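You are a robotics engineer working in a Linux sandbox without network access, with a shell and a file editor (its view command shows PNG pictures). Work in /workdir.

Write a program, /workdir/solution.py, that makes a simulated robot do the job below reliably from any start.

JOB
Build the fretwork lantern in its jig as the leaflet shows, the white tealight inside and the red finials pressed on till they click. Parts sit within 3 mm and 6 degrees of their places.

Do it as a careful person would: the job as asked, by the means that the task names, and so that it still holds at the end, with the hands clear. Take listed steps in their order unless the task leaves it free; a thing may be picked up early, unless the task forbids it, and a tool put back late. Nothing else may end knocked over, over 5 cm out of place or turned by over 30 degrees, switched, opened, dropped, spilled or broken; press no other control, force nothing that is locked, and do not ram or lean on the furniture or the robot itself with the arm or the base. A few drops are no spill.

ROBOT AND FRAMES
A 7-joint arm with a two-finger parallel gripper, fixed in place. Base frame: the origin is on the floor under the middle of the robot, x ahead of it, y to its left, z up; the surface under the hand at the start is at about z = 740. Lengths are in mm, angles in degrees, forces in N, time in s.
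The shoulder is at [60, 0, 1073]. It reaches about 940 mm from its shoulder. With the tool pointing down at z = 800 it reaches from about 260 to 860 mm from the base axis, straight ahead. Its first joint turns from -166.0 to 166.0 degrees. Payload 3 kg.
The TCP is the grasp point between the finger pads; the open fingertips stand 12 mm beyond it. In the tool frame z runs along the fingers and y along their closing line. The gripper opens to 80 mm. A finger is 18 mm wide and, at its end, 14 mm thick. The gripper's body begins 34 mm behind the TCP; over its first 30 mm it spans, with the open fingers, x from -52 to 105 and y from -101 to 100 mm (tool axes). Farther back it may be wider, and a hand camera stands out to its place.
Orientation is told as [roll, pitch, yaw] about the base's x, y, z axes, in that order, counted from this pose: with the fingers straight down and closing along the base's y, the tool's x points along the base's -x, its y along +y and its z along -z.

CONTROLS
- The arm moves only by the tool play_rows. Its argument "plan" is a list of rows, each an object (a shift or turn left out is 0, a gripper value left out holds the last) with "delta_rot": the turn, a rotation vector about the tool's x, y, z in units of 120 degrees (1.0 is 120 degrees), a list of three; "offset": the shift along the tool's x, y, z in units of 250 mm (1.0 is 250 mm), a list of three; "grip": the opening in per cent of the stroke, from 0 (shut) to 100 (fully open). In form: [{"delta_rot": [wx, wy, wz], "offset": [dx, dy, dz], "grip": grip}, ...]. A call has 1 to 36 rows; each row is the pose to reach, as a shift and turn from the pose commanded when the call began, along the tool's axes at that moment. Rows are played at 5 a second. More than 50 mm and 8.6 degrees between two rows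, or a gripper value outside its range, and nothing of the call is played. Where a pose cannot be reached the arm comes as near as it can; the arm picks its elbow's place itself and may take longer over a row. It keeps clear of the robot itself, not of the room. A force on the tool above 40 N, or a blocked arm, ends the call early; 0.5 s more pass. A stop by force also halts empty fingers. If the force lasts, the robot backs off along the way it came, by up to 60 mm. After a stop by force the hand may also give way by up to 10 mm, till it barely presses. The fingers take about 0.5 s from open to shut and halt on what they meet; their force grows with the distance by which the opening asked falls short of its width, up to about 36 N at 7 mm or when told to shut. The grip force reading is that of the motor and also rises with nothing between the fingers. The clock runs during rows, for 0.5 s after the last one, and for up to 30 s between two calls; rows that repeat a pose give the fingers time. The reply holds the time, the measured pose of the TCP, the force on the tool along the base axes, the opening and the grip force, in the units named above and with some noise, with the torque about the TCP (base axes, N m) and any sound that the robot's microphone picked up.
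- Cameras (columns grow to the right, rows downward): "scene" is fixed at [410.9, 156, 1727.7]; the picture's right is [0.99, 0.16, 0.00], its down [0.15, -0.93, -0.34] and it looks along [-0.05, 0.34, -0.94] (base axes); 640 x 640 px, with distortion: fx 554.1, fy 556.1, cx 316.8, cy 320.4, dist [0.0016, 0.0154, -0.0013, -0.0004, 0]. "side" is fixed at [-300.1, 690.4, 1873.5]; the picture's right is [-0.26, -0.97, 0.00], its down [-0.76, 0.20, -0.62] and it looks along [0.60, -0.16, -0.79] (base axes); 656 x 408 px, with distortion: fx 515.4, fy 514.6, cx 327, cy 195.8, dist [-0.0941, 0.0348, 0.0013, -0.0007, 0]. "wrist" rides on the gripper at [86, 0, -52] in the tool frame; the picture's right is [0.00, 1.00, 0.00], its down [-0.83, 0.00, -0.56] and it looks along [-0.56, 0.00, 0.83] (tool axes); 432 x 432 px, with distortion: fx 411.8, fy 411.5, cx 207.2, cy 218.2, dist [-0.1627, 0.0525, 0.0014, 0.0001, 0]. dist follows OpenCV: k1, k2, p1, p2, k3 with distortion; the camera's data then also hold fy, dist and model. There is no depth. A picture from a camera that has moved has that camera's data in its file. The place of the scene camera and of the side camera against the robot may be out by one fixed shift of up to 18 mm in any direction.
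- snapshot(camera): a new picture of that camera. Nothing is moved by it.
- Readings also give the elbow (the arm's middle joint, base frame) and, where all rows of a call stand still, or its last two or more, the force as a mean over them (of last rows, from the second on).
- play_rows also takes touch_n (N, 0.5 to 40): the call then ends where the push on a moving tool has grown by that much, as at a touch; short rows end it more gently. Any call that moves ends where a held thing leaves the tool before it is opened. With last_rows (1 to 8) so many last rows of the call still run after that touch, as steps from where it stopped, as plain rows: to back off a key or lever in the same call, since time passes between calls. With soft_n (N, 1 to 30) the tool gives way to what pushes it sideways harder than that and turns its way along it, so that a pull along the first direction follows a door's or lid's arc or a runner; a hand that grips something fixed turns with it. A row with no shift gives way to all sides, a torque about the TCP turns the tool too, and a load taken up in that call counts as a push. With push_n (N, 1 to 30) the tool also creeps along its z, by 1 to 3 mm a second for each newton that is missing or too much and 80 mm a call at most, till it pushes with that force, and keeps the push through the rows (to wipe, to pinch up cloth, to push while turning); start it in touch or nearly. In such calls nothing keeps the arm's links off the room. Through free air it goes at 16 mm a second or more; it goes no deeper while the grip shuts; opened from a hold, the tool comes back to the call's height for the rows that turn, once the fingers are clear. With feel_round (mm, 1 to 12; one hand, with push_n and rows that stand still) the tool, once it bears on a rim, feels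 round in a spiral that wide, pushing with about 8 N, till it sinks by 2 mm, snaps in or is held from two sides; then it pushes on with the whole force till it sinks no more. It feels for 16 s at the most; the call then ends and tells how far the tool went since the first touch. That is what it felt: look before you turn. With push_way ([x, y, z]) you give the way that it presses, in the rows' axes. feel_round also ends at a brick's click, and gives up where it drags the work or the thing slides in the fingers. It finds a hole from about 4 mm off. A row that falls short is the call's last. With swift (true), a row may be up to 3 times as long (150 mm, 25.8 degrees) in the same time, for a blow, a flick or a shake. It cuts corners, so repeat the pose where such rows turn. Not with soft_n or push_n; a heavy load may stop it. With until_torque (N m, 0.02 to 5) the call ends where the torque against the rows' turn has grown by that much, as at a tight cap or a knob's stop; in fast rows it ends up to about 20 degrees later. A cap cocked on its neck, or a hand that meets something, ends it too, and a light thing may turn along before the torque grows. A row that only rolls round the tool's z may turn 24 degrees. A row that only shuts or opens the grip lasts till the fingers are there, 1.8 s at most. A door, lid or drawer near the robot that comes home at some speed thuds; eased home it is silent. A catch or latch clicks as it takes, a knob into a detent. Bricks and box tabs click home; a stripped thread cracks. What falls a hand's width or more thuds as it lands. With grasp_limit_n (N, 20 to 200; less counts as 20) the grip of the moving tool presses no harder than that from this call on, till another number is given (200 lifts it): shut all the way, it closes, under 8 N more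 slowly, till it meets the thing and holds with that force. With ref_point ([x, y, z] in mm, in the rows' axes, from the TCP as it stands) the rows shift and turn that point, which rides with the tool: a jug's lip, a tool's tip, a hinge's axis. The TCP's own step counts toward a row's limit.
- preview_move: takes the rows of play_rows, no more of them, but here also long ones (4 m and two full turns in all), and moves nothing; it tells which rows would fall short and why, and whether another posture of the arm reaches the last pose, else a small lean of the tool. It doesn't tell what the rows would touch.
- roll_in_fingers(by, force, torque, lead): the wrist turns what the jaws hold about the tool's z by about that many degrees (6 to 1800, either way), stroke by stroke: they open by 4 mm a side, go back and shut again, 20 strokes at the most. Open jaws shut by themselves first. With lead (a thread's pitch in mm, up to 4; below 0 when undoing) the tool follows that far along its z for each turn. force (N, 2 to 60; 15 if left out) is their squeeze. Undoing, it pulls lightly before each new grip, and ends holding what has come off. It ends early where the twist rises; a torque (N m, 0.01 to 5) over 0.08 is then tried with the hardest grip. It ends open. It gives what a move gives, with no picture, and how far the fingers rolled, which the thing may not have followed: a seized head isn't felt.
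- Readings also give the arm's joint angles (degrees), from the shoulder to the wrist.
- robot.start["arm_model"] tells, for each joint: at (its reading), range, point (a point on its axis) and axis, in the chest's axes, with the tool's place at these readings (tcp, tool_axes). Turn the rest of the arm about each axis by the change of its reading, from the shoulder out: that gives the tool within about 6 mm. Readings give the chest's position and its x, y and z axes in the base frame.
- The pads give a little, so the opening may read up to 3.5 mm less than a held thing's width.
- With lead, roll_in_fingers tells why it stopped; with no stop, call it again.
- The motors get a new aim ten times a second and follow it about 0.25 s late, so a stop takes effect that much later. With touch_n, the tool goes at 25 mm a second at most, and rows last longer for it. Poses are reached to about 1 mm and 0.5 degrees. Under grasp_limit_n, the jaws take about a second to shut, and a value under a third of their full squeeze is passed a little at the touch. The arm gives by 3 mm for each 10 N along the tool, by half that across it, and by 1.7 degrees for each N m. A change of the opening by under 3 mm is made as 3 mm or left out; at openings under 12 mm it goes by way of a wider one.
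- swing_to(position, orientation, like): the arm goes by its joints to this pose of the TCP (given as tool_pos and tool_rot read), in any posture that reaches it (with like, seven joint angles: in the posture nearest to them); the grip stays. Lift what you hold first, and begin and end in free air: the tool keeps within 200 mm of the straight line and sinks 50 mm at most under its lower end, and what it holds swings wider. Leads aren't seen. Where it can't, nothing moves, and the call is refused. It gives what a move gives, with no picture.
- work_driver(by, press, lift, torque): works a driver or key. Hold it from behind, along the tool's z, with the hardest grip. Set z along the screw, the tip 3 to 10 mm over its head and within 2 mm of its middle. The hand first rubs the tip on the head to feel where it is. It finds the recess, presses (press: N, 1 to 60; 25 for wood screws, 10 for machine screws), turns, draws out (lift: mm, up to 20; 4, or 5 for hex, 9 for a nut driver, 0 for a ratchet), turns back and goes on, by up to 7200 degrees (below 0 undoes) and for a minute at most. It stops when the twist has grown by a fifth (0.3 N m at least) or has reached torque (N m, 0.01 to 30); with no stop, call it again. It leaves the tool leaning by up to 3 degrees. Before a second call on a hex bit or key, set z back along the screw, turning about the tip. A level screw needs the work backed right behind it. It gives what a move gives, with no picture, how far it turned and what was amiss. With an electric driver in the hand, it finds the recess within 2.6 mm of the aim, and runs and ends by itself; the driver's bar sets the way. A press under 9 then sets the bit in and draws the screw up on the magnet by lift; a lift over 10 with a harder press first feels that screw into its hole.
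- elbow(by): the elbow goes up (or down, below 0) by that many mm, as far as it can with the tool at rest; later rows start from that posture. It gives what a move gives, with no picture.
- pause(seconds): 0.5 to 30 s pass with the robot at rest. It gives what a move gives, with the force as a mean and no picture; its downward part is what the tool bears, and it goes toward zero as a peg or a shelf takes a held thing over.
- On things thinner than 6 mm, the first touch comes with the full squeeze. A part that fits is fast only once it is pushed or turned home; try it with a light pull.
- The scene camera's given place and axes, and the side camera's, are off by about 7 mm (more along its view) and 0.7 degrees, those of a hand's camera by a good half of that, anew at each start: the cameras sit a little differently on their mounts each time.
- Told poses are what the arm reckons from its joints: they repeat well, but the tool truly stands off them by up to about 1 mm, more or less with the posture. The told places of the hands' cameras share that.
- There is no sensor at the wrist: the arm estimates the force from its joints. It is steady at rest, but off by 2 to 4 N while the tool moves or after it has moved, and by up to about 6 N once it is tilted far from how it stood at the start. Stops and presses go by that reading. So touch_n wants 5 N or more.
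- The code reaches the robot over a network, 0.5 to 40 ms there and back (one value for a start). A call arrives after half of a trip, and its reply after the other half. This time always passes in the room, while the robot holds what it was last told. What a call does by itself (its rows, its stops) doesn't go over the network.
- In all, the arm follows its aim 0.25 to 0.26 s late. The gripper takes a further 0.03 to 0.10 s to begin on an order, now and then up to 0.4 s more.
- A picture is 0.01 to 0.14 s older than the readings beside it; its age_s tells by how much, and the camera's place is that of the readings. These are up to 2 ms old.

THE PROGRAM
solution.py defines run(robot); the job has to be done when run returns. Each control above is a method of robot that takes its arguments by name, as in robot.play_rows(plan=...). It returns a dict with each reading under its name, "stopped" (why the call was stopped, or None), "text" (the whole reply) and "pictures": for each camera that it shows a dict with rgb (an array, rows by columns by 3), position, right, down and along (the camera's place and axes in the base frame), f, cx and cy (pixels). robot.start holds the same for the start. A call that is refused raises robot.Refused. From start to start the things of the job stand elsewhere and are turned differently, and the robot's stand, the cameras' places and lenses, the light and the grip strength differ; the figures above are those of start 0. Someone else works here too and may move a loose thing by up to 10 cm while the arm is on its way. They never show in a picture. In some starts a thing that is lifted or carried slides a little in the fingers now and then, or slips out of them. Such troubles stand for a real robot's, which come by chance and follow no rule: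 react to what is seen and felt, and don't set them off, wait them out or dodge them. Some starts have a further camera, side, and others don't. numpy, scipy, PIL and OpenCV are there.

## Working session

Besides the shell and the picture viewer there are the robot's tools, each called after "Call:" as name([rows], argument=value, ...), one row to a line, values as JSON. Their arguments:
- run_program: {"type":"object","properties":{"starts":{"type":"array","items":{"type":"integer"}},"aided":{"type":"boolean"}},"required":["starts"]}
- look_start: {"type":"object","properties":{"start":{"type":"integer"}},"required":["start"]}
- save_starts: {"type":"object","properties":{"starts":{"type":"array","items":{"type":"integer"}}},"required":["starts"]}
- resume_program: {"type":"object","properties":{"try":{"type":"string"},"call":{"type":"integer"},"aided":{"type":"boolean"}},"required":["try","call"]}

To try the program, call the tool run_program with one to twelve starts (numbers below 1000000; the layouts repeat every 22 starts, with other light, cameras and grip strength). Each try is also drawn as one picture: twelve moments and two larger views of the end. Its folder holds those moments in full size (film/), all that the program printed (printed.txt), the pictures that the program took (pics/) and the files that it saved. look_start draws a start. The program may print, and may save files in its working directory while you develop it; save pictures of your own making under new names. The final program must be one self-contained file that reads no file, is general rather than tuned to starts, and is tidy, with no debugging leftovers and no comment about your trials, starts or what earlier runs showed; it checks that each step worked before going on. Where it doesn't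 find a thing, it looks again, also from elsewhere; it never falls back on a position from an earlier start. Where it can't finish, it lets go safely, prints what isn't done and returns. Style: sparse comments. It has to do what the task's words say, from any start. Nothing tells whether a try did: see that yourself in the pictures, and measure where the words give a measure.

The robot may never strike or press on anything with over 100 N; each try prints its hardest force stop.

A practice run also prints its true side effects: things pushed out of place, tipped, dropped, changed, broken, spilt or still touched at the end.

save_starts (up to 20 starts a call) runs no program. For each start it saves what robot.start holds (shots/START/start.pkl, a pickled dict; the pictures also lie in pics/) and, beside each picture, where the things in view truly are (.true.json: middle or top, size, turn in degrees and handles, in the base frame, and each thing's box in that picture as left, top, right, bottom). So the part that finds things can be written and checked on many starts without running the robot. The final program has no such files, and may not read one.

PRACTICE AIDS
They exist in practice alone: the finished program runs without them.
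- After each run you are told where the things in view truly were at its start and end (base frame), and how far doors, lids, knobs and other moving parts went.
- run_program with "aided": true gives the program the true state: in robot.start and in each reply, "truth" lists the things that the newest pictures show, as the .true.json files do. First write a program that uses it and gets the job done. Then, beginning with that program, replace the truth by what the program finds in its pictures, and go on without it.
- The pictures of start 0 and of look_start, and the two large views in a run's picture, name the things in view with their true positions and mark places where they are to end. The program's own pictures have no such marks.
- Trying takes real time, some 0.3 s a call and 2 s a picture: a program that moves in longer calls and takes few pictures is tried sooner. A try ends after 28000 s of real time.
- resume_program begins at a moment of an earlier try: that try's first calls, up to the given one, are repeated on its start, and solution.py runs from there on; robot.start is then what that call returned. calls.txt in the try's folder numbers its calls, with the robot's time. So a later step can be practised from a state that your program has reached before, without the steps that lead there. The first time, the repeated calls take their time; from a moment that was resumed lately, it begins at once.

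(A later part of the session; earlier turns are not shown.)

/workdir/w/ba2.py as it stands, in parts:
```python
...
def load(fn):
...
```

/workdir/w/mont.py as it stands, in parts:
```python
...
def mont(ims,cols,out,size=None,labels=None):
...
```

```bash
cd /workdir && ls && ls src dev w runs && cat src/10_core.py
```

```text
dev
pics
runs
shots
solution.py
src
start0
w
dev:
e1.py
e2.py
e3.py
e4.py
e5.py
lib0.py

runs:
003_start1
004_start1
005_start1
005_start4
005_start7
006_start7
007_start7
008_start18

src:
10_core.py
20_view.py
30_arm.py

w:
a.png
all.txt
b.png
ba.py
ba2.py
cam.py
d1.npy
env.py
fing.py
geo.py
geo2.py
kin.py
lay.py
log.pkl
m0.png
m1.png
m2.png
m3.png
meas.py
mont.py
t.py
"""Builds the fretwork lantern: tealight, posts, panels, roof, finials."""
import cv2
import numpy as np
from scipy import ndimage
from scipy.optimize import least_squares
from scipy.spatial.transform import Rotation

X, Y, Z = np.eye(3)
TOOL_DOWN = np.diag([-1.0, 1.0, -1.0])


class Trouble(Exception):
    """A step that could not be done."""


def vec(*v):
    return np.array(v, float)


def unit(v):
    return v / np.linalg.norm(v, axis=-1, keepdims=True)


def turn(rotvec):
    return Rotation.from_rotvec(np.asarray(rotvec, float), degrees=True).as_matrix()


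def turn_of(R):
    return Rotation.from_matrix(R).as_rotvec(degrees=True)


def Rz(angle):
    return turn(Z * angle)


def tool(yaw, pitch=0.0, roll=0.0):
    return Rotation.from_euler("xyz", [roll, pitch, yaw], degrees=True).as_matrix() @ TOOL_DOWN


def heading(v):
    return float(np.degrees(np.arctan2(v[1], v[0])))


def wrap(angle, period=360.0):
    return (angle + period / 2) % period - period / 2


class Pose:
    def __init__(self, p=(0, 0, 0), R=np.eye(3)):
        self.p, self.R = np.array(p, float), np.array(R, float)

    def __matmul__(self, other):
        return Pose(self(other.p), self.R @ other.R)

    def __call__(self, points):
        return np.asarray(points, float) @ self.R.T + self.p

    def __add__(self, shift):
        return Pose(self.p + shift, self.R)

    def inv(self):
        return Pose(-self.R.T @ self.p, self.R.T)

    def nudged(self, d):
        """Shifted by d[:3] and turned by d[3:], both in its own axes."""
        return self @ Pose(d[:3], turn(d[3:6]))

    def toward(self, other, share):
        return Pose(self.p + (other.p - self.p) * share, self.R @ turn(turn_of(self.R.T @ other.R) * share))

    def gap(self, other):
        return np.linalg.norm(other.p - self.p), np.linalg.norm(turn_of(self.R.T @ other.R))

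    def at_height(self, z):
        return Pose([self.p[0], self.p[1], z], self.R)

    @property
    def yaw(self):
        return heading(self.R[:, 0])


class Chain:
    """Kinematics of the arm, for many postures at once."""

    def __init__(self, start):
        model = start["arm_model"]
        chest = Pose(start["chest position"], np.array(start["chest axes"]).T)
        self.zero = np.array(model["at"])
        self.low, self.high = np.array(model["range"]).T
        self.points = chest(model["point"])
        self.axes = unit(np.array(model["axis"]) @ chest.R.T)
        self.tcp = chest @ Pose(model["tcp"], np.array(model["tool_axes"]).T)
        self.cross = np.array([np.cross(a, np.eye(3)).T for a in self.axes])

    def forward(self, q):
        angle = np.radians(np.atleast_2d(q) - self.zero)
        R, t = np.tile(np.eye(3), (len(angle), 1, 1)), np.zeros((len(angle), 3))
        axes, points = [], []
        for a, axis, point, K in zip(angle.T, self.axes, self.points, self.cross):
            axes.append(R @ axis)
            points.append(R @ point + t)
            R = R @ (np.eye(3) + np.sin(a)[:, None, None] * K + (1 - np.cos(a))[:, None, None] * (K @ K))
            t = points[-1] - R @ point
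        return R @ self.tcp.p + t, R @ self.tcp.R, np.stack(axes, 1), np.stack(points, 1)

    def inverse(self, poses, seed=None):
        """Easy postures for the poses, and by how many degrees each stays off the joint limits."""
        p, R = np.array([a.p for a in poses]), np.array([a.R for a in poses])
        if seed is None:
            q = np.tile(vec(0, 15, 0, 115, 0, 50, 0), (len(p), 1))
            wrist = p - 207 * R[:, :, 2]
            q[:, 0] = np.degrees(np.arctan2(wrist[:, 1], wrist[:, 0] - self.points[0, 0]))
            middle = (self.low[6] + self.high[6]) / 2
            q[:, 6] = middle + wrap(q[:, 0] - np.degrees(np.arctan2(-R[:, 0, 1], R[:, 1, 1])) - middle)
        else:
            q = np.broadcast_to(seed, (len(p), 7)).copy()
        for step in range(40):
            p_now, R_now, axes, points = self.forward(q)
            miss = np.c_[(p - p_now) / 300, Rotation.from_matrix(R @ R_now.transpose(0, 2, 1)).as_rotvec()]
            J = np.concatenate([np.cross(axes, p_now[:, None] - points) / 300, axes], 2).transpose(0, 2, 1)
            wish = np.clip(self.low + 25 - q, 0, None) - np.clip(q - self.high + 25, 0, None)
            wish = np.radians(0.5 * wish - q * vec(0, 0, 0.3, 0, 0.06, 0, 0)) * (step < 32)
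            gain = np.linalg.solve(J @ J.transpose(0, 2, 1) + 1e-3 * np.eye(6), miss[..., None] - J @ wish[..., None])
            dq = np.degrees(wish + (J.transpose(0, 2, 1) @ gain)[..., 0])
            q = np.clip(q + dq / np.maximum(1, np.abs(dq).max(1, keepdims=True) / 20), self.low, self.high)
        spare = np.minimum(q - self.low - vec(0, 0, 0, 24, 0, 0, 0), self.high - q).min(1)
        return q, np.where(np.abs(miss).max(1) < 2e-3, spare, -1.0)
```

```bash
cd /workdir && cat src/20_view.py src/30_arm.py && cat w/env.py w/mont.py w/lay.py
```

```text
# ---------------------------------------------------------------- pictures

class View:
    """A picture with its lens and the camera's pose."""

    def __init__(self, picture, pose=None):
        self.rgb = np.asarray(picture["rgb"])
        self.smooth = cv2.GaussianBlur(self.rgb.astype(np.float32), (0, 0), 0.6)
        axes = np.array([picture["right"], picture["down"], picture["along"]]).T
        self.pose = pose or Pose(picture["position"], Rotation.from_matrix(axes).as_matrix())
        self.focal = vec(picture["f"], picture.get("fy", picture["f"]))
        self.centre = vec(picture["cx"], picture["cy"])
        self.dist = np.array(picture.get("dist", np.zeros(5)), float)
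        self.hidden = np.zeros(self.rgb.shape[:2], np.uint8)

    def project(self, points, pose=None):
        pose = pose or self.pose
        c = (np.asarray(points, float) - pose.p) @ pose.R
        depth = np.maximum(c[..., 2], 1e-3)
        x, y = np.clip(c[..., 0] / depth, -1.2, 1.2), np.clip(c[..., 1] / depth, -1.2, 1.2)
        k1, k2, p1, p2, k3 = self.dist
        r = x * x + y * y
        g = 1 + r * (k1 + r * (k2 + r * k3))
        bent = [x * g + 2 * p1 * x * y + p2 * (r + 2 * x * x), y * g + p1 * (r + 2 * y * y) + 2 * p2 * x * y]
        return np.stack(bent, -1) * self.focal + self.centre

    def rays(self, pixels):
        flat = (np.asarray(pixels, float).reshape(-1, 1, 2) - self.centre) / self.focal
        flat = cv2.undistortPoints(flat, np.eye(3), self.dist)[:, 0]
        return np.c_[flat, np.ones(len(flat))] @ self.pose.R.T

    def on_level(self, pixels, z):
        rays = self.rays(pixels)
        return self.pose.p + rays * ((z - self.pose.p[2]) / rays[:, 2])[:, None]

    def sample(self, pixels, image=None):
        uv = np.asarray(pixels, np.float32)
        image = self.smooth if image is None else image
        flat = uv.reshape(-1, uv.shape[-2], 2)
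        out = cv2.remap(image, flat[..., 0], flat[..., 1], cv2.INTER_LINEAR, borderMode=cv2.BORDER_REPLICATE)
        return out.reshape(uv.shape[:-1] + image.shape[2:])

    def sees(self, pixels, border=3):
        size = np.array(self.rgb.shape[1::-1])
        inside = ((pixels >= border) & (pixels <= size - 1 - border)).all(-1)
        at = np.clip(np.rint(pixels), 0, size - 1).astype(int)
        return inside & (self.hidden[at[..., 1], at[..., 0]] == 0)

    def cover(self, points, mask=None, grow=2):
        """Marks the convex hull of the points in the mask, by default as hidden."""
        mask = self.hidden if mask is None else mask
        hull = cv2.convexHull(np.rint(self.project(points)).astype(np.int32))
        cv2.fillConvexPoly(mask, hull, 1)
        if grow:
            cv2.polylines(mask, [hull], True, 1, 2 * grow + 1)
        return mask


class Edges:
    """Points on a thing's outline: place, direction, way out, and the change of colour on the way out."""

    def __init__(self, at, along, out, change):
        self.at = np.array(at, float).reshape(-1, 3)
        self.along, self.out, self.change = (
            np.broadcast_to(np.asarray(a, float), self.at.shape) for a in (along, out, change))

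    def __len__(self):
        return len(self.at)

    def __add__(self, other):
        return Edges(*(np.vstack(pair) for pair in zip(self.parts(), other.parts())))

    def __radd__(self, zero):
        return self

    def __getitem__(self, pick):
        return Edges(*(a[pick] for a in self.parts()))

    def parts(self):
        return self.at, self.along, self.out, self.change

    def placed(self, pose):
        return Edges(pose(self.at), self.along @ pose.R.T, self.out @ pose.R.T, self.change)

    def facing(self, eye):
        """The sine by which each edge's outer side looks at the eye."""
        return (unit(eye - self.at) * self.out).sum(1)


def line(a, b, out, change, step=2.5):
    a, b = np.asarray(a, float), np.asarray(b, float)
    return Edges(np.linspace(a, b, max(2, int(np.linalg.norm(b - a) / step) + 1)), unit(b - a), out, change)


def circle(centre, radius, change, count=24):
    a = np.linspace(0, 2 * np.pi, count, endpoint=False)
    out = np.c_[np.cos(a), np.sin(a), 0 * a]
    return Edges(np.asarray(centre, float) + radius * out, np.cross(Z, out), out, change)


def oblong(centre, half_x, half_y, change, step=2.5, trim=1.5):
    centre = np.asarray(centre, float)
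    return sum(line(centre + s * a * u - (b - trim) * v, centre + s * a * u + (b - trim) * v, s * u, change, step)
               for a, u, b, v in ((half_x, X, half_y, Y), (half_y, Y, half_x, X)) for s in (1, -1))


def corners(low, high):
    return np.array([[x, y, z] for x in (low[0], high[0]) for y in (low[1], high[1]) for z in (low[2], high[2])], float)


def normals(view, edges):
    uv = view.project(edges.at)
    t = view.project(edges.at + 0.2 * edges.along) - uv
    n = np.c_[-t[:, 1], t[:, 0]] / (np.linalg.norm(t, axis=1, keepdims=True) + 1e-9)
    side = ((view.project(edges.at + 0.2 * edges.out) - uv) * n).sum(1)
    return uv, n * np.where(side < 0, -1, 1)[:, None]


def contrast(step, change):
    """How strongly a colour step is of the expected kind; no expectation takes any step."""
    size = np.linalg.norm(change, axis=-1)
    return np.where(size > 0, (step * change).sum(-1) / (size + 1e-9), 0.6 * np.linalg.norm(step, axis=-1))


def trace(view, edges, reach):
    """Looks across each edge for the step in colour. Gives pixels, normals, found and in view."""
    uv, n = normals(view, edges)
    s = np.arange(-reach - 1.5, reach + 1.6, 0.25)
    profile = view.sample(uv[:, None] + n[:, None] * s[:, None])
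    step, s = contrast(profile[:, 4:] - profile[:, :-4], edges.change[:, None]), s[2:-2]
    best = (step * (1 - 0.4 * (s / (reach + 1)) ** 2)).argmax(1)
    peak = step[np.arange(len(best)), best]
    weight = np.clip(step - 0.6 * peak[:, None], 0, None) * (np.abs(s - s[best][:, None]) < 1.6)
    offset = (weight * s).sum(1) / (weight.sum(1) + 1e-9)
    found = uv + n * offset[:, None]
    seen = view.sees(uv)
    return found, n, seen & view.sees(found) & (peak > 2.5) & (np.abs(offset) < reach), seen


def response(view, edges, poses, cap=10.0):
    """For each pose, how well the picture bears out the edges put there (0 to 1)."""
    p, R = np.array([a.p for a in poses])[:, None], np.array([a.R.T for a in poses])
    at = edges.at @ R + p
    uv = view.project(at)
    t = unit(view.project(at + 0.2 * edges.along @ R) - uv + 1e-9)
    n = t[..., ::-1] * vec(-1, 1)
    n *= np.sign(((view.project(at + 0.2 * edges.out @ R) - uv) * n).sum(-1, keepdims=True))
    step = contrast(view.sample(uv + 1.5 * n) - view.sample(uv - 1.5 * n), edges.change)
    return (np.clip(step / (2 * cap), -0.5, 1) * view.sees(uv)).mean(1)


def fit(sights, place, spread, reaches=(5, 3, 2, 1.5), start=None):
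    """Fits the pose place(x) to (view, edges) pairs; spread is how far each of x is expected to go.

    Gives x and the share of the edges in view that agree with it.
    """
    spread = np.asarray(spread, float)
    x = np.zeros(len(spread)) if start is None else np.array(start, float)
    for reach in reaches:
        traced = [(view, edges.at, *trace(view, edges.placed(place(x)), reach)) for view, edges in sights]

        def misses(x):
            pose = place(x)
            return np.concatenate([((view.project(pose(at[ok])) - found[ok]) * n[ok]).sum(1)
                                   for view, at, found, n, ok, _ in traced])

        soft = max(0.4, reach / 5)
        x = least_squares(lambda x: np.r_[soften(misses(x), soft), x / spread], x, method="lm", max_nfev=200).x
    in_view = sum(seen.sum() for *_, seen in traced)
    return x, (np.abs(misses(x)) < 1.0).sum() / max(in_view, 8)


def soften(miss, scale):
    """Residuals whose squares add up to a Cauchy loss."""
    return np.sign(miss) * scale * np.sqrt(np.log1p((miss / scale) ** 2))


# ---------------------------------------------------------------- the arm

FINGER_HALF, FINGER_END, PAD_THICK = 9.0, 9.5, 9.43
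TILT = np.radians(34.25)
MOUNT = Pose([86.4, 0, -52], [[0, -np.cos(TILT), -np.sin(TILT)], [1, 0, 0], [0, -np.sin(TILT), np.cos(TILT)]])


class Arm:
    """Moves and looks in true coordinates, given the joints' zero errors and the camera's true mount."""

    def __init__(self, robot):
        self.robot, self.chain = robot, Chain(robot.start)
        self.mount, self.joint_error = MOUNT, np.zeros(7)
        self.read(robot.start)
        self.aim = self.pose

    def read(self, reply):
        self.reply, self.stopped = reply, reply.get("stopped")
        roll, pitch, yaw = reply["tool_rot"]
        self.told = Pose(reply["tool_pos"], tool(yaw, pitch, roll))
        self.q, self.width = np.array(reply["joint angles"], float), float(reply["width"])
        self.force = np.array(reply["contact_force"], float)
        self.joints = [a[0] for a in self.chain.forward(self.q)[2:]]
        self.pose = self.corrected(self.told, self.joints, self.joint_error)

    @staticmethod
    def corrected(told, joints, error):
        axes, points = joints
        return Pose(told.p + np.radians(error) @ np.cross(axes, told.p - points), turn(error @ axes) @ told.R)

    def play(self, poses, grip=None, **options):
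        back = self.aim.inv()
        rows = [{"offset": (d.p / 250).tolist(), "delta_rot": (turn_of(d.R) / 120).tolist()}
                for d in (back @ pose for pose in poses)]
        if grip is not None:
            for row in rows:
                row["grip"] = float(np.clip(grip / 0.8, 0, 100))
        self.read(self.robot.play_rows(plan=rows, **options))
        self.aim = self.pose if self.stopped else poses[-1]
        return not self.stopped

    def move(self, *path, step=40.0, rest=0, **options):
        """Straight lines through the poses, step mm a row. False if something stopped it."""
        poses, last = [], self.aim
        for goal in path:
            far, round_by = last.gap(goal)
            count = max(1, int(np.ceil(max(far / step, round_by / 8))))
            poses += [last.toward(goal, (i + 1) / count) for i in range(count)]
            last = goal
        poses += [last] * rest
        return all(self.play(poses[i:i + 36], **options) for i in range(0, len(poses), 36))

    def settle(self, goal, within=0.15, point=(0, 0, 0)):
        """Takes out what the servos leave over, for a point that rides with the tool."""
        for _ in range(5):
            if np.linalg.norm(self.pose(point) - goal(point)) < within and self.pose.gap(goal)[1] < 2 * within:
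                break
            self.aim = self.pose
            if not self.move(goal):
                return False
        self.aim = goal
        return True

    def swing(self, goal, like):
        angles = Rotation.from_matrix(goal.R @ TOOL_DOWN).as_euler("xyz", degrees=True)
        self.read(self.robot.swing_to(position=goal.p.tolist(), orientation=angles.tolist(), like=like.tolist()))
        self.aim = self.pose
        return not self.stopped

    def grip(self, opening, limit=200):
        self.play([self.aim] * 2, opening, grasp_limit_n=limit)
        return self.width

    def look(self):
        picture = self.robot.snapshot(camera="wrist")["pictures"]["wrist"]
        view = View(picture)
        view.told = Pose(self.told.p, view.pose.R @ MOUNT.R.T)
        view.joints, view.width = self.joints, self.width
        view.hand = self.corrected(view.told, self.joints, self.joint_error)
        view.pose = view.hand @ self.mount
        for side in (1, -1):
            inner = side * (self.width / 2 - 1.5)
            view.cover(view.hand(corners([-10, inner, -12], [10, inner + side * 17, FINGER_END + 1])))
            view.cover(view.hand(corners([-11, inner + side * 8, -30], [11, inner + side * 30, -4])))
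        return view

    def overview(self, camera="scene"):
        return View(self.robot.snapshot(camera=camera)["pictures"][camera])
import glob,pickle,sys,os
import numpy as np
np.set_printoptions(suppress=True,precision=2,linewidth=180)
for _f in sorted(glob.glob('/workdir/src/*.py')): exec(compile(open(_f).read(),_f,'exec'))
from mont import mont
def ortho(v,o,ex,ey,w,h,res,grid=0):
    A,B=np.meshgrid(np.arange(-w,w+1e-6,res),np.arange(-h,h+1e-6,res))
    uv=v.project(np.array(o,float)+A[...,None]*ex+B[...,None]*ey).astype(np.float32)
    im=cv2.remap(v.rgb,uv[...,0],uv[...,1],cv2.INTER_CUBIC)
    if grid:
        g=(np.abs((A+grid/2)%grid-grid/2)<res/2+1e-6)&(np.abs((B+grid/2)%grid-grid/2)<res*2.5)|(np.abs((B+grid/2)%grid-grid/2)<res/2+1e-6)&(np.abs((A+grid/2)%grid-grid/2)<res*2.5)
        im[g]=(0,255,255)
    return im
import sys,pickle,cv2,numpy as np
def mont(ims,cols,out,size=None,labels=None):
    r=[]
    for i,im in enumerate(ims):
        im=np.ascontiguousarray(im)
        if size: im=cv2.resize(im,(size,size),interpolation=cv2.INTER_CUBIC)
        if labels: cv2.putText(im,str(labels[i]),(4,18),0,.6,(255,255,0),2)
        r.append(im)
    while len(r)%cols: r.append(np.zeros_like(r[0]))
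    cv2.imwrite(out,np.vstack([np.hstack(r[i:i+cols]) for i in range(0,len(r),cols)])[:,:,::-1])
if __name__=='__main__':
    L=pickle.load(open(sys.argv[1],'rb')); idx=eval(sys.argv[2])
    mont([L[i]['pic']['rgb'] for i in idx],int(sys.argv[3]),'w/a.png',int(sys.argv[4]),[f"{i} {L[i]['tag']}" for i in idx])
import json,pickle,numpy as np,glob
def truth(s):
    out={}
    for f in glob.glob(f'shots/{s}/pics/*.true.json'):
        for x in json.load(open(f))['things']:
            out[(x['name'],tuple(x['centre']))]=x
    return list(out.values())
if __name__=='__main__':
  names=set()
  for s in range(22):
    t=truth(s)
    posts=[x for x in t if x['name']=='grooved post']
    pan=[x for x in t if x['name']=='fretwork panel']
    a=np.radians(pan[0]['yaw']+90); R=np.array([[np.cos(a),-np.sin(a)],[np.sin(a),np.cos(a)]])
    c=np.mean([x['centre'][:2] for x in posts],0)+R@[0,-170]
    print('--',s,'base',c.round(),'r',np.hypot(*c).round(),'yaw',np.degrees(a),len(posts),len(pan),[ (round(float((R.T@(x['centre'][:2]-c))[0])),x['yaw']-np.degrees(a).round().item()) for x in posts])
    for x in t:
        names.add(x['name'])
        if x['name'] in('red finial','white tealight','lantern roof','leaflet','lantern base'):
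            print('    ',x['name'][-7:],(R.T@(x['centre'][:2]-c)).round(),'yaw',round((x['yaw']-np.degrees(a)+180)%360-180),'tilt',x['tilt'],'r',np.hypot(*x['centre'][:2]).round(),end=';')
    print()
  print(names)
```

View /workdir/start0/pics/000_scene.png

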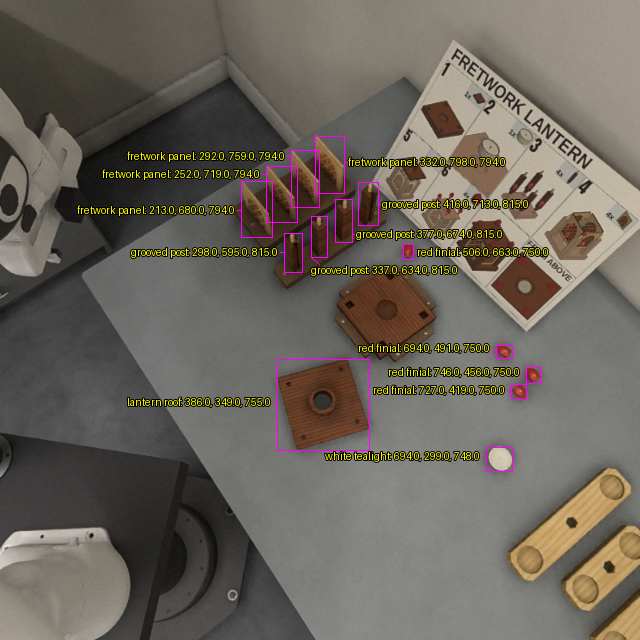

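```bash
cd /workdir && cat dev/e5.py; cat dev/lib0.py | head -60; python3 w/mont.py runs/008_start18/log.pkl "[0,1]" 2 760 2>&1 | tail -3; cat > w/t.py <<'E'
from env import *
ims=[pickle.load(open(f'shots/{s}/start.pkl','rb'))['pictures']['scene']['rgb'] for s in range(22)]
mont(ims[:12],4,'w/m0.png',480,list(range(12)))
mont(ims[12:],4,'w/m1.png',480,list(range(12,22)))
E
python3 w/t.py; cat w/ba2.py | head -120
```

```text
import pickle,time
np.set_printoptions(suppress=True,precision=2,linewidth=200)
def run(robot):
    a=Arm(robot); log=[]
    def swing(goal):
        q,sp=a.chain.inverse([goal]); print(q,sp); a.swing(goal,q[0])
    for R in (np.array([Y,Z,X]).T,np.array([Z,-Y,X]).T):
        swing(Pose([760,40,1250],R)); a.grip(30)
        log.append(dict(pic=robot.snapshot(camera='scene')['pictures']['scene'],last={k:v for k,v in a.reply.items() if k!='pictures'}))
    pickle.dump(log,open('log.pkl','wb'))
    for pitch in (30,40,45,50,55,60,-20,-30):
        g=Pose([560,-250,900],tool(60,pitch)); swing(g); a.move(g.at_height(815)); a.move(g.at_height(735),step=3,touch_n=7); print('pitch',pitch,a.pose.p,a.force,a.reply['wrist_torque']); a.move(g)
import numpy as np, cv2, pickle, time
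from scipy.spatial.transform import Rotation as Rot
R0=np.diag([-1.,1,-1])
def rpy(r,p,y): return Rot.from_euler('xyz',[r,p,y],degrees=True).as_matrix()@R0
def Rz(a): return Rot.from_euler('z',a,degrees=True).as_matrix()
def Ry(a): return Rot.from_euler('y',a,degrees=True).as_matrix()
def Rx(a): return Rot.from_euler('x',a,degrees=True).as_matrix()
CAMP=np.array([86,0,-52.]); CAMA=np.array([-0.5628,0,0.8266])
class Arm:
    def __init__(s,robot):
        s.r=robot; s.log=[]; s.take(robot.start); s.cp,s.cR=s.p.copy(),s.R.copy(); s.g=100
    def take(s,rep):
        s.rep=rep; s.p=np.array(rep['tool_pos'],float); s.R=rpy(*rep['tool_rot'])
    def go(s,p=None,R=None,grip=None,v=40,w=8,hold=0,show=True,**kw):
        p=s.cp if p is None else np.array(p,float); R=s.cR if R is None else R
        while True:
            d=s.cR.T@(p-s.cp); rv=Rot.from_matrix(s.cR.T@R).as_rotvec(degrees=True)
            n=max(1,int(np.ceil(max(np.linalg.norm(d)/v,np.linalg.norm(rv)/w))))
            m=min(n,36-hold)
            rows=[dict(offset=(d*i/n/250).tolist(),delta_rot=(rv*i/n/120).tolist()) for i in list(range(1,m+1))+[m]*hold]
            if grip is not None:
                for r in rows: r['grip']=grip/0.8
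            t=time.time()
            rep=s.r.play_rows(plan=rows,**kw); s.take(rep)
            s.cp=s.cp+s.cR@d*m/n; s.cR=s.cR@Rot.from_rotvec(rv*m/n,degrees=True).as_matrix()
            if show: print('go',np.round(p,1),'err',(s.p-s.cp).round(2),Rot.from_matrix(s.R@s.cR.T).as_rotvec(degrees=True).round(2),'F',rep['contact_force'],'T',rep['wrist_torque'],'w',rep['width'],rep['grasp_force'],'q',rep['joint angles'],'t',rep['clock'],rep['stopped'],list(rep.get('pictures',{})),round(time.time()-t,1))
            if rep['stopped']:
                print(rep['text']); s.cp,s.cR=s.p.copy(),s.R.copy(); return rep
            if m==n: return rep
    def snap(s,cam='wrist',tag=''):
        rep=s.r.snapshot(camera=cam); pic=rep['pictures'][cam]
        s.log.append(dict(tag=tag,cam=cam,pic=pic,rep={k:v for k,v in rep.items() if k!='pictures'},last={k:v for k,v in s.rep.items() if k!='pictures'}))
        return pic
    def look(s,target,R,dist,tag='',**kw):
        p=np.array(target,float)-R@(CAMP+CAMA*dist)
        s.go(p,R,hold=1,**kw); return s.snap(tag=tag)
    def save(s):
        pickle.dump(s.log,open('log.pkl','wb'))
    mont([L[i]['pic']['rgb'] for i in idx],int(sys.argv[3]),'w/a.png',int(sys.argv[4]),[f"{i} {L[i]['tag']}" for i in idx])
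                                                                                               ~~~~^^^^^^^
KeyError: 'tag'
from cam import *
from kin import fk
import sys
np.set_printoptions(suppress=True,linewidth=170)
def Rz(a): return Rot.from_euler('z',a,degrees=True).as_matrix()
S0=np.array([[sx*a,sy*b,0] for a,b in[(75,33),(33,75)] for sx in(1,-1) for sy in(1,-1)]+[[-109,170,6],[109,170,6]],float)
def circ(c,P,f):
    # refine centre by radial edges
    th=np.linspace(0,2*np.pi,32,endpoint=False); rr=np.linspace(1.8,5.2,35)
    for it in range(3):
        pts=P+rr[None,:,None]*np.c_[np.cos(th),np.sin(th),0*th][:,None,:]
        uv=c.proj(pts); v=ndi.map_coordinates(f,[uv[...,1],uv[...,0]],order=1)
        g=np.gradient(v,axis=1); k=g.argmax(1); w=np.clip(g-g.max(1)[:,None]*.5,0,None); r=(w*rr).sum(1)/(w.sum(1)+1e-9)
        A=np.c_[np.cos(th),np.sin(th),np.ones(32)]; x=np.linalg.lstsq(A,r,rcond=None)[0]; P=P+[x[0],x[1],0]
    return c.proj(P),x[2],np.std(A@x-r)
def load(fn):
    L=pickle.load(open(fn,'rb')); B=L[0]['B'].copy(); B[2]=752; Y=L[0]['Y']; m=L[0]['model']
    L=[l for l in L if l['tag']=='base']; S=S0@Rz(Y).T+B
    cams=[Cam(l['pic']) for l in L]; obs=[]
    for i,c in enumerate(cams):
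        im=ndi.gaussian_filter(c.rgb.astype(float),(.6,.6,0)); f=im[...,2]/(im[...,0]+5)
        lab,n=ndi.label(f>.82)
        for j in range(1,n+1):
            mk=lab==j
            if 15<mk.sum()<400:
                uv=np.array(ndi.center_of_mass(mk))[::-1]
                d=np.linalg.norm(c.proj(S)-uv,axis=1); k=d.argmin()
                if d[k]<22 and k<8:
                    uv,r,sd=circ(c,c.onz(uv,S[k,2])[0],im[...,0]-im[...,2]*1.0)
                    if sd<.22 and 2.8<r<4.2: obs.append((i,k,uv,r,sd))
    return L,cams,obs,B,Y,m
if __name__=='__main__':
  for fn in ['runs/005_start1','runs/005_start7','runs/005_start4']:
    L,cams,obs,B,Y,m=load(fn+'/log.pkl')
    print(fn,len(obs),np.mean([o[3:] for o in obs],0))
    K=[fk(m,l['last']['joint angles']) for l in L]
    print('fk err',np.abs([K[i][0]-L[i]['last']['tool_pos'] for i in range(len(L))]).max(0))
    I=np.array([o[0] for o in obs]); J=np.array([o[1] for o in obs]); UV=np.array([o[2] for o in obs])
    def res(x,mode):
        S=S0@Rz(Y+x[9]).T+B+x[6:9]; out=np.zeros_like(UV)
        for i,c in enumerate(cams):
            c.set(x[:6])
            if mode>=1:
                dq=np.radians(x[10:17]); w=dq@K[i][2]; v=dq@np.cross(K[i][2],c.p-K[i][3])
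                c.p=c.p+v; c.R=Rot.from_rotvec(w).as_matrix()@c.R
            out[I==i]=c.proj(S[J[I==i]])-UV[I==i]
        return np.r_[out.ravel(),x[:3]/50,x[10:]/10]
    for mode in(0,1):
        r=least_squares(res,np.zeros(17),args=(mode,),loss='soft_l1',f_scale=.3)
        e=r.fun[:2*len(obs)].reshape(-1,2)
        print(mode,'cam',r.x[:6].round(2),'jig',r.x[6:10].round(2),'dq',r.x[10:].round(2),'rms',e.std().round(3))
        print(np.array([e[I==i].mean(0) for i in range(len(cams))]).round(1).T)
```

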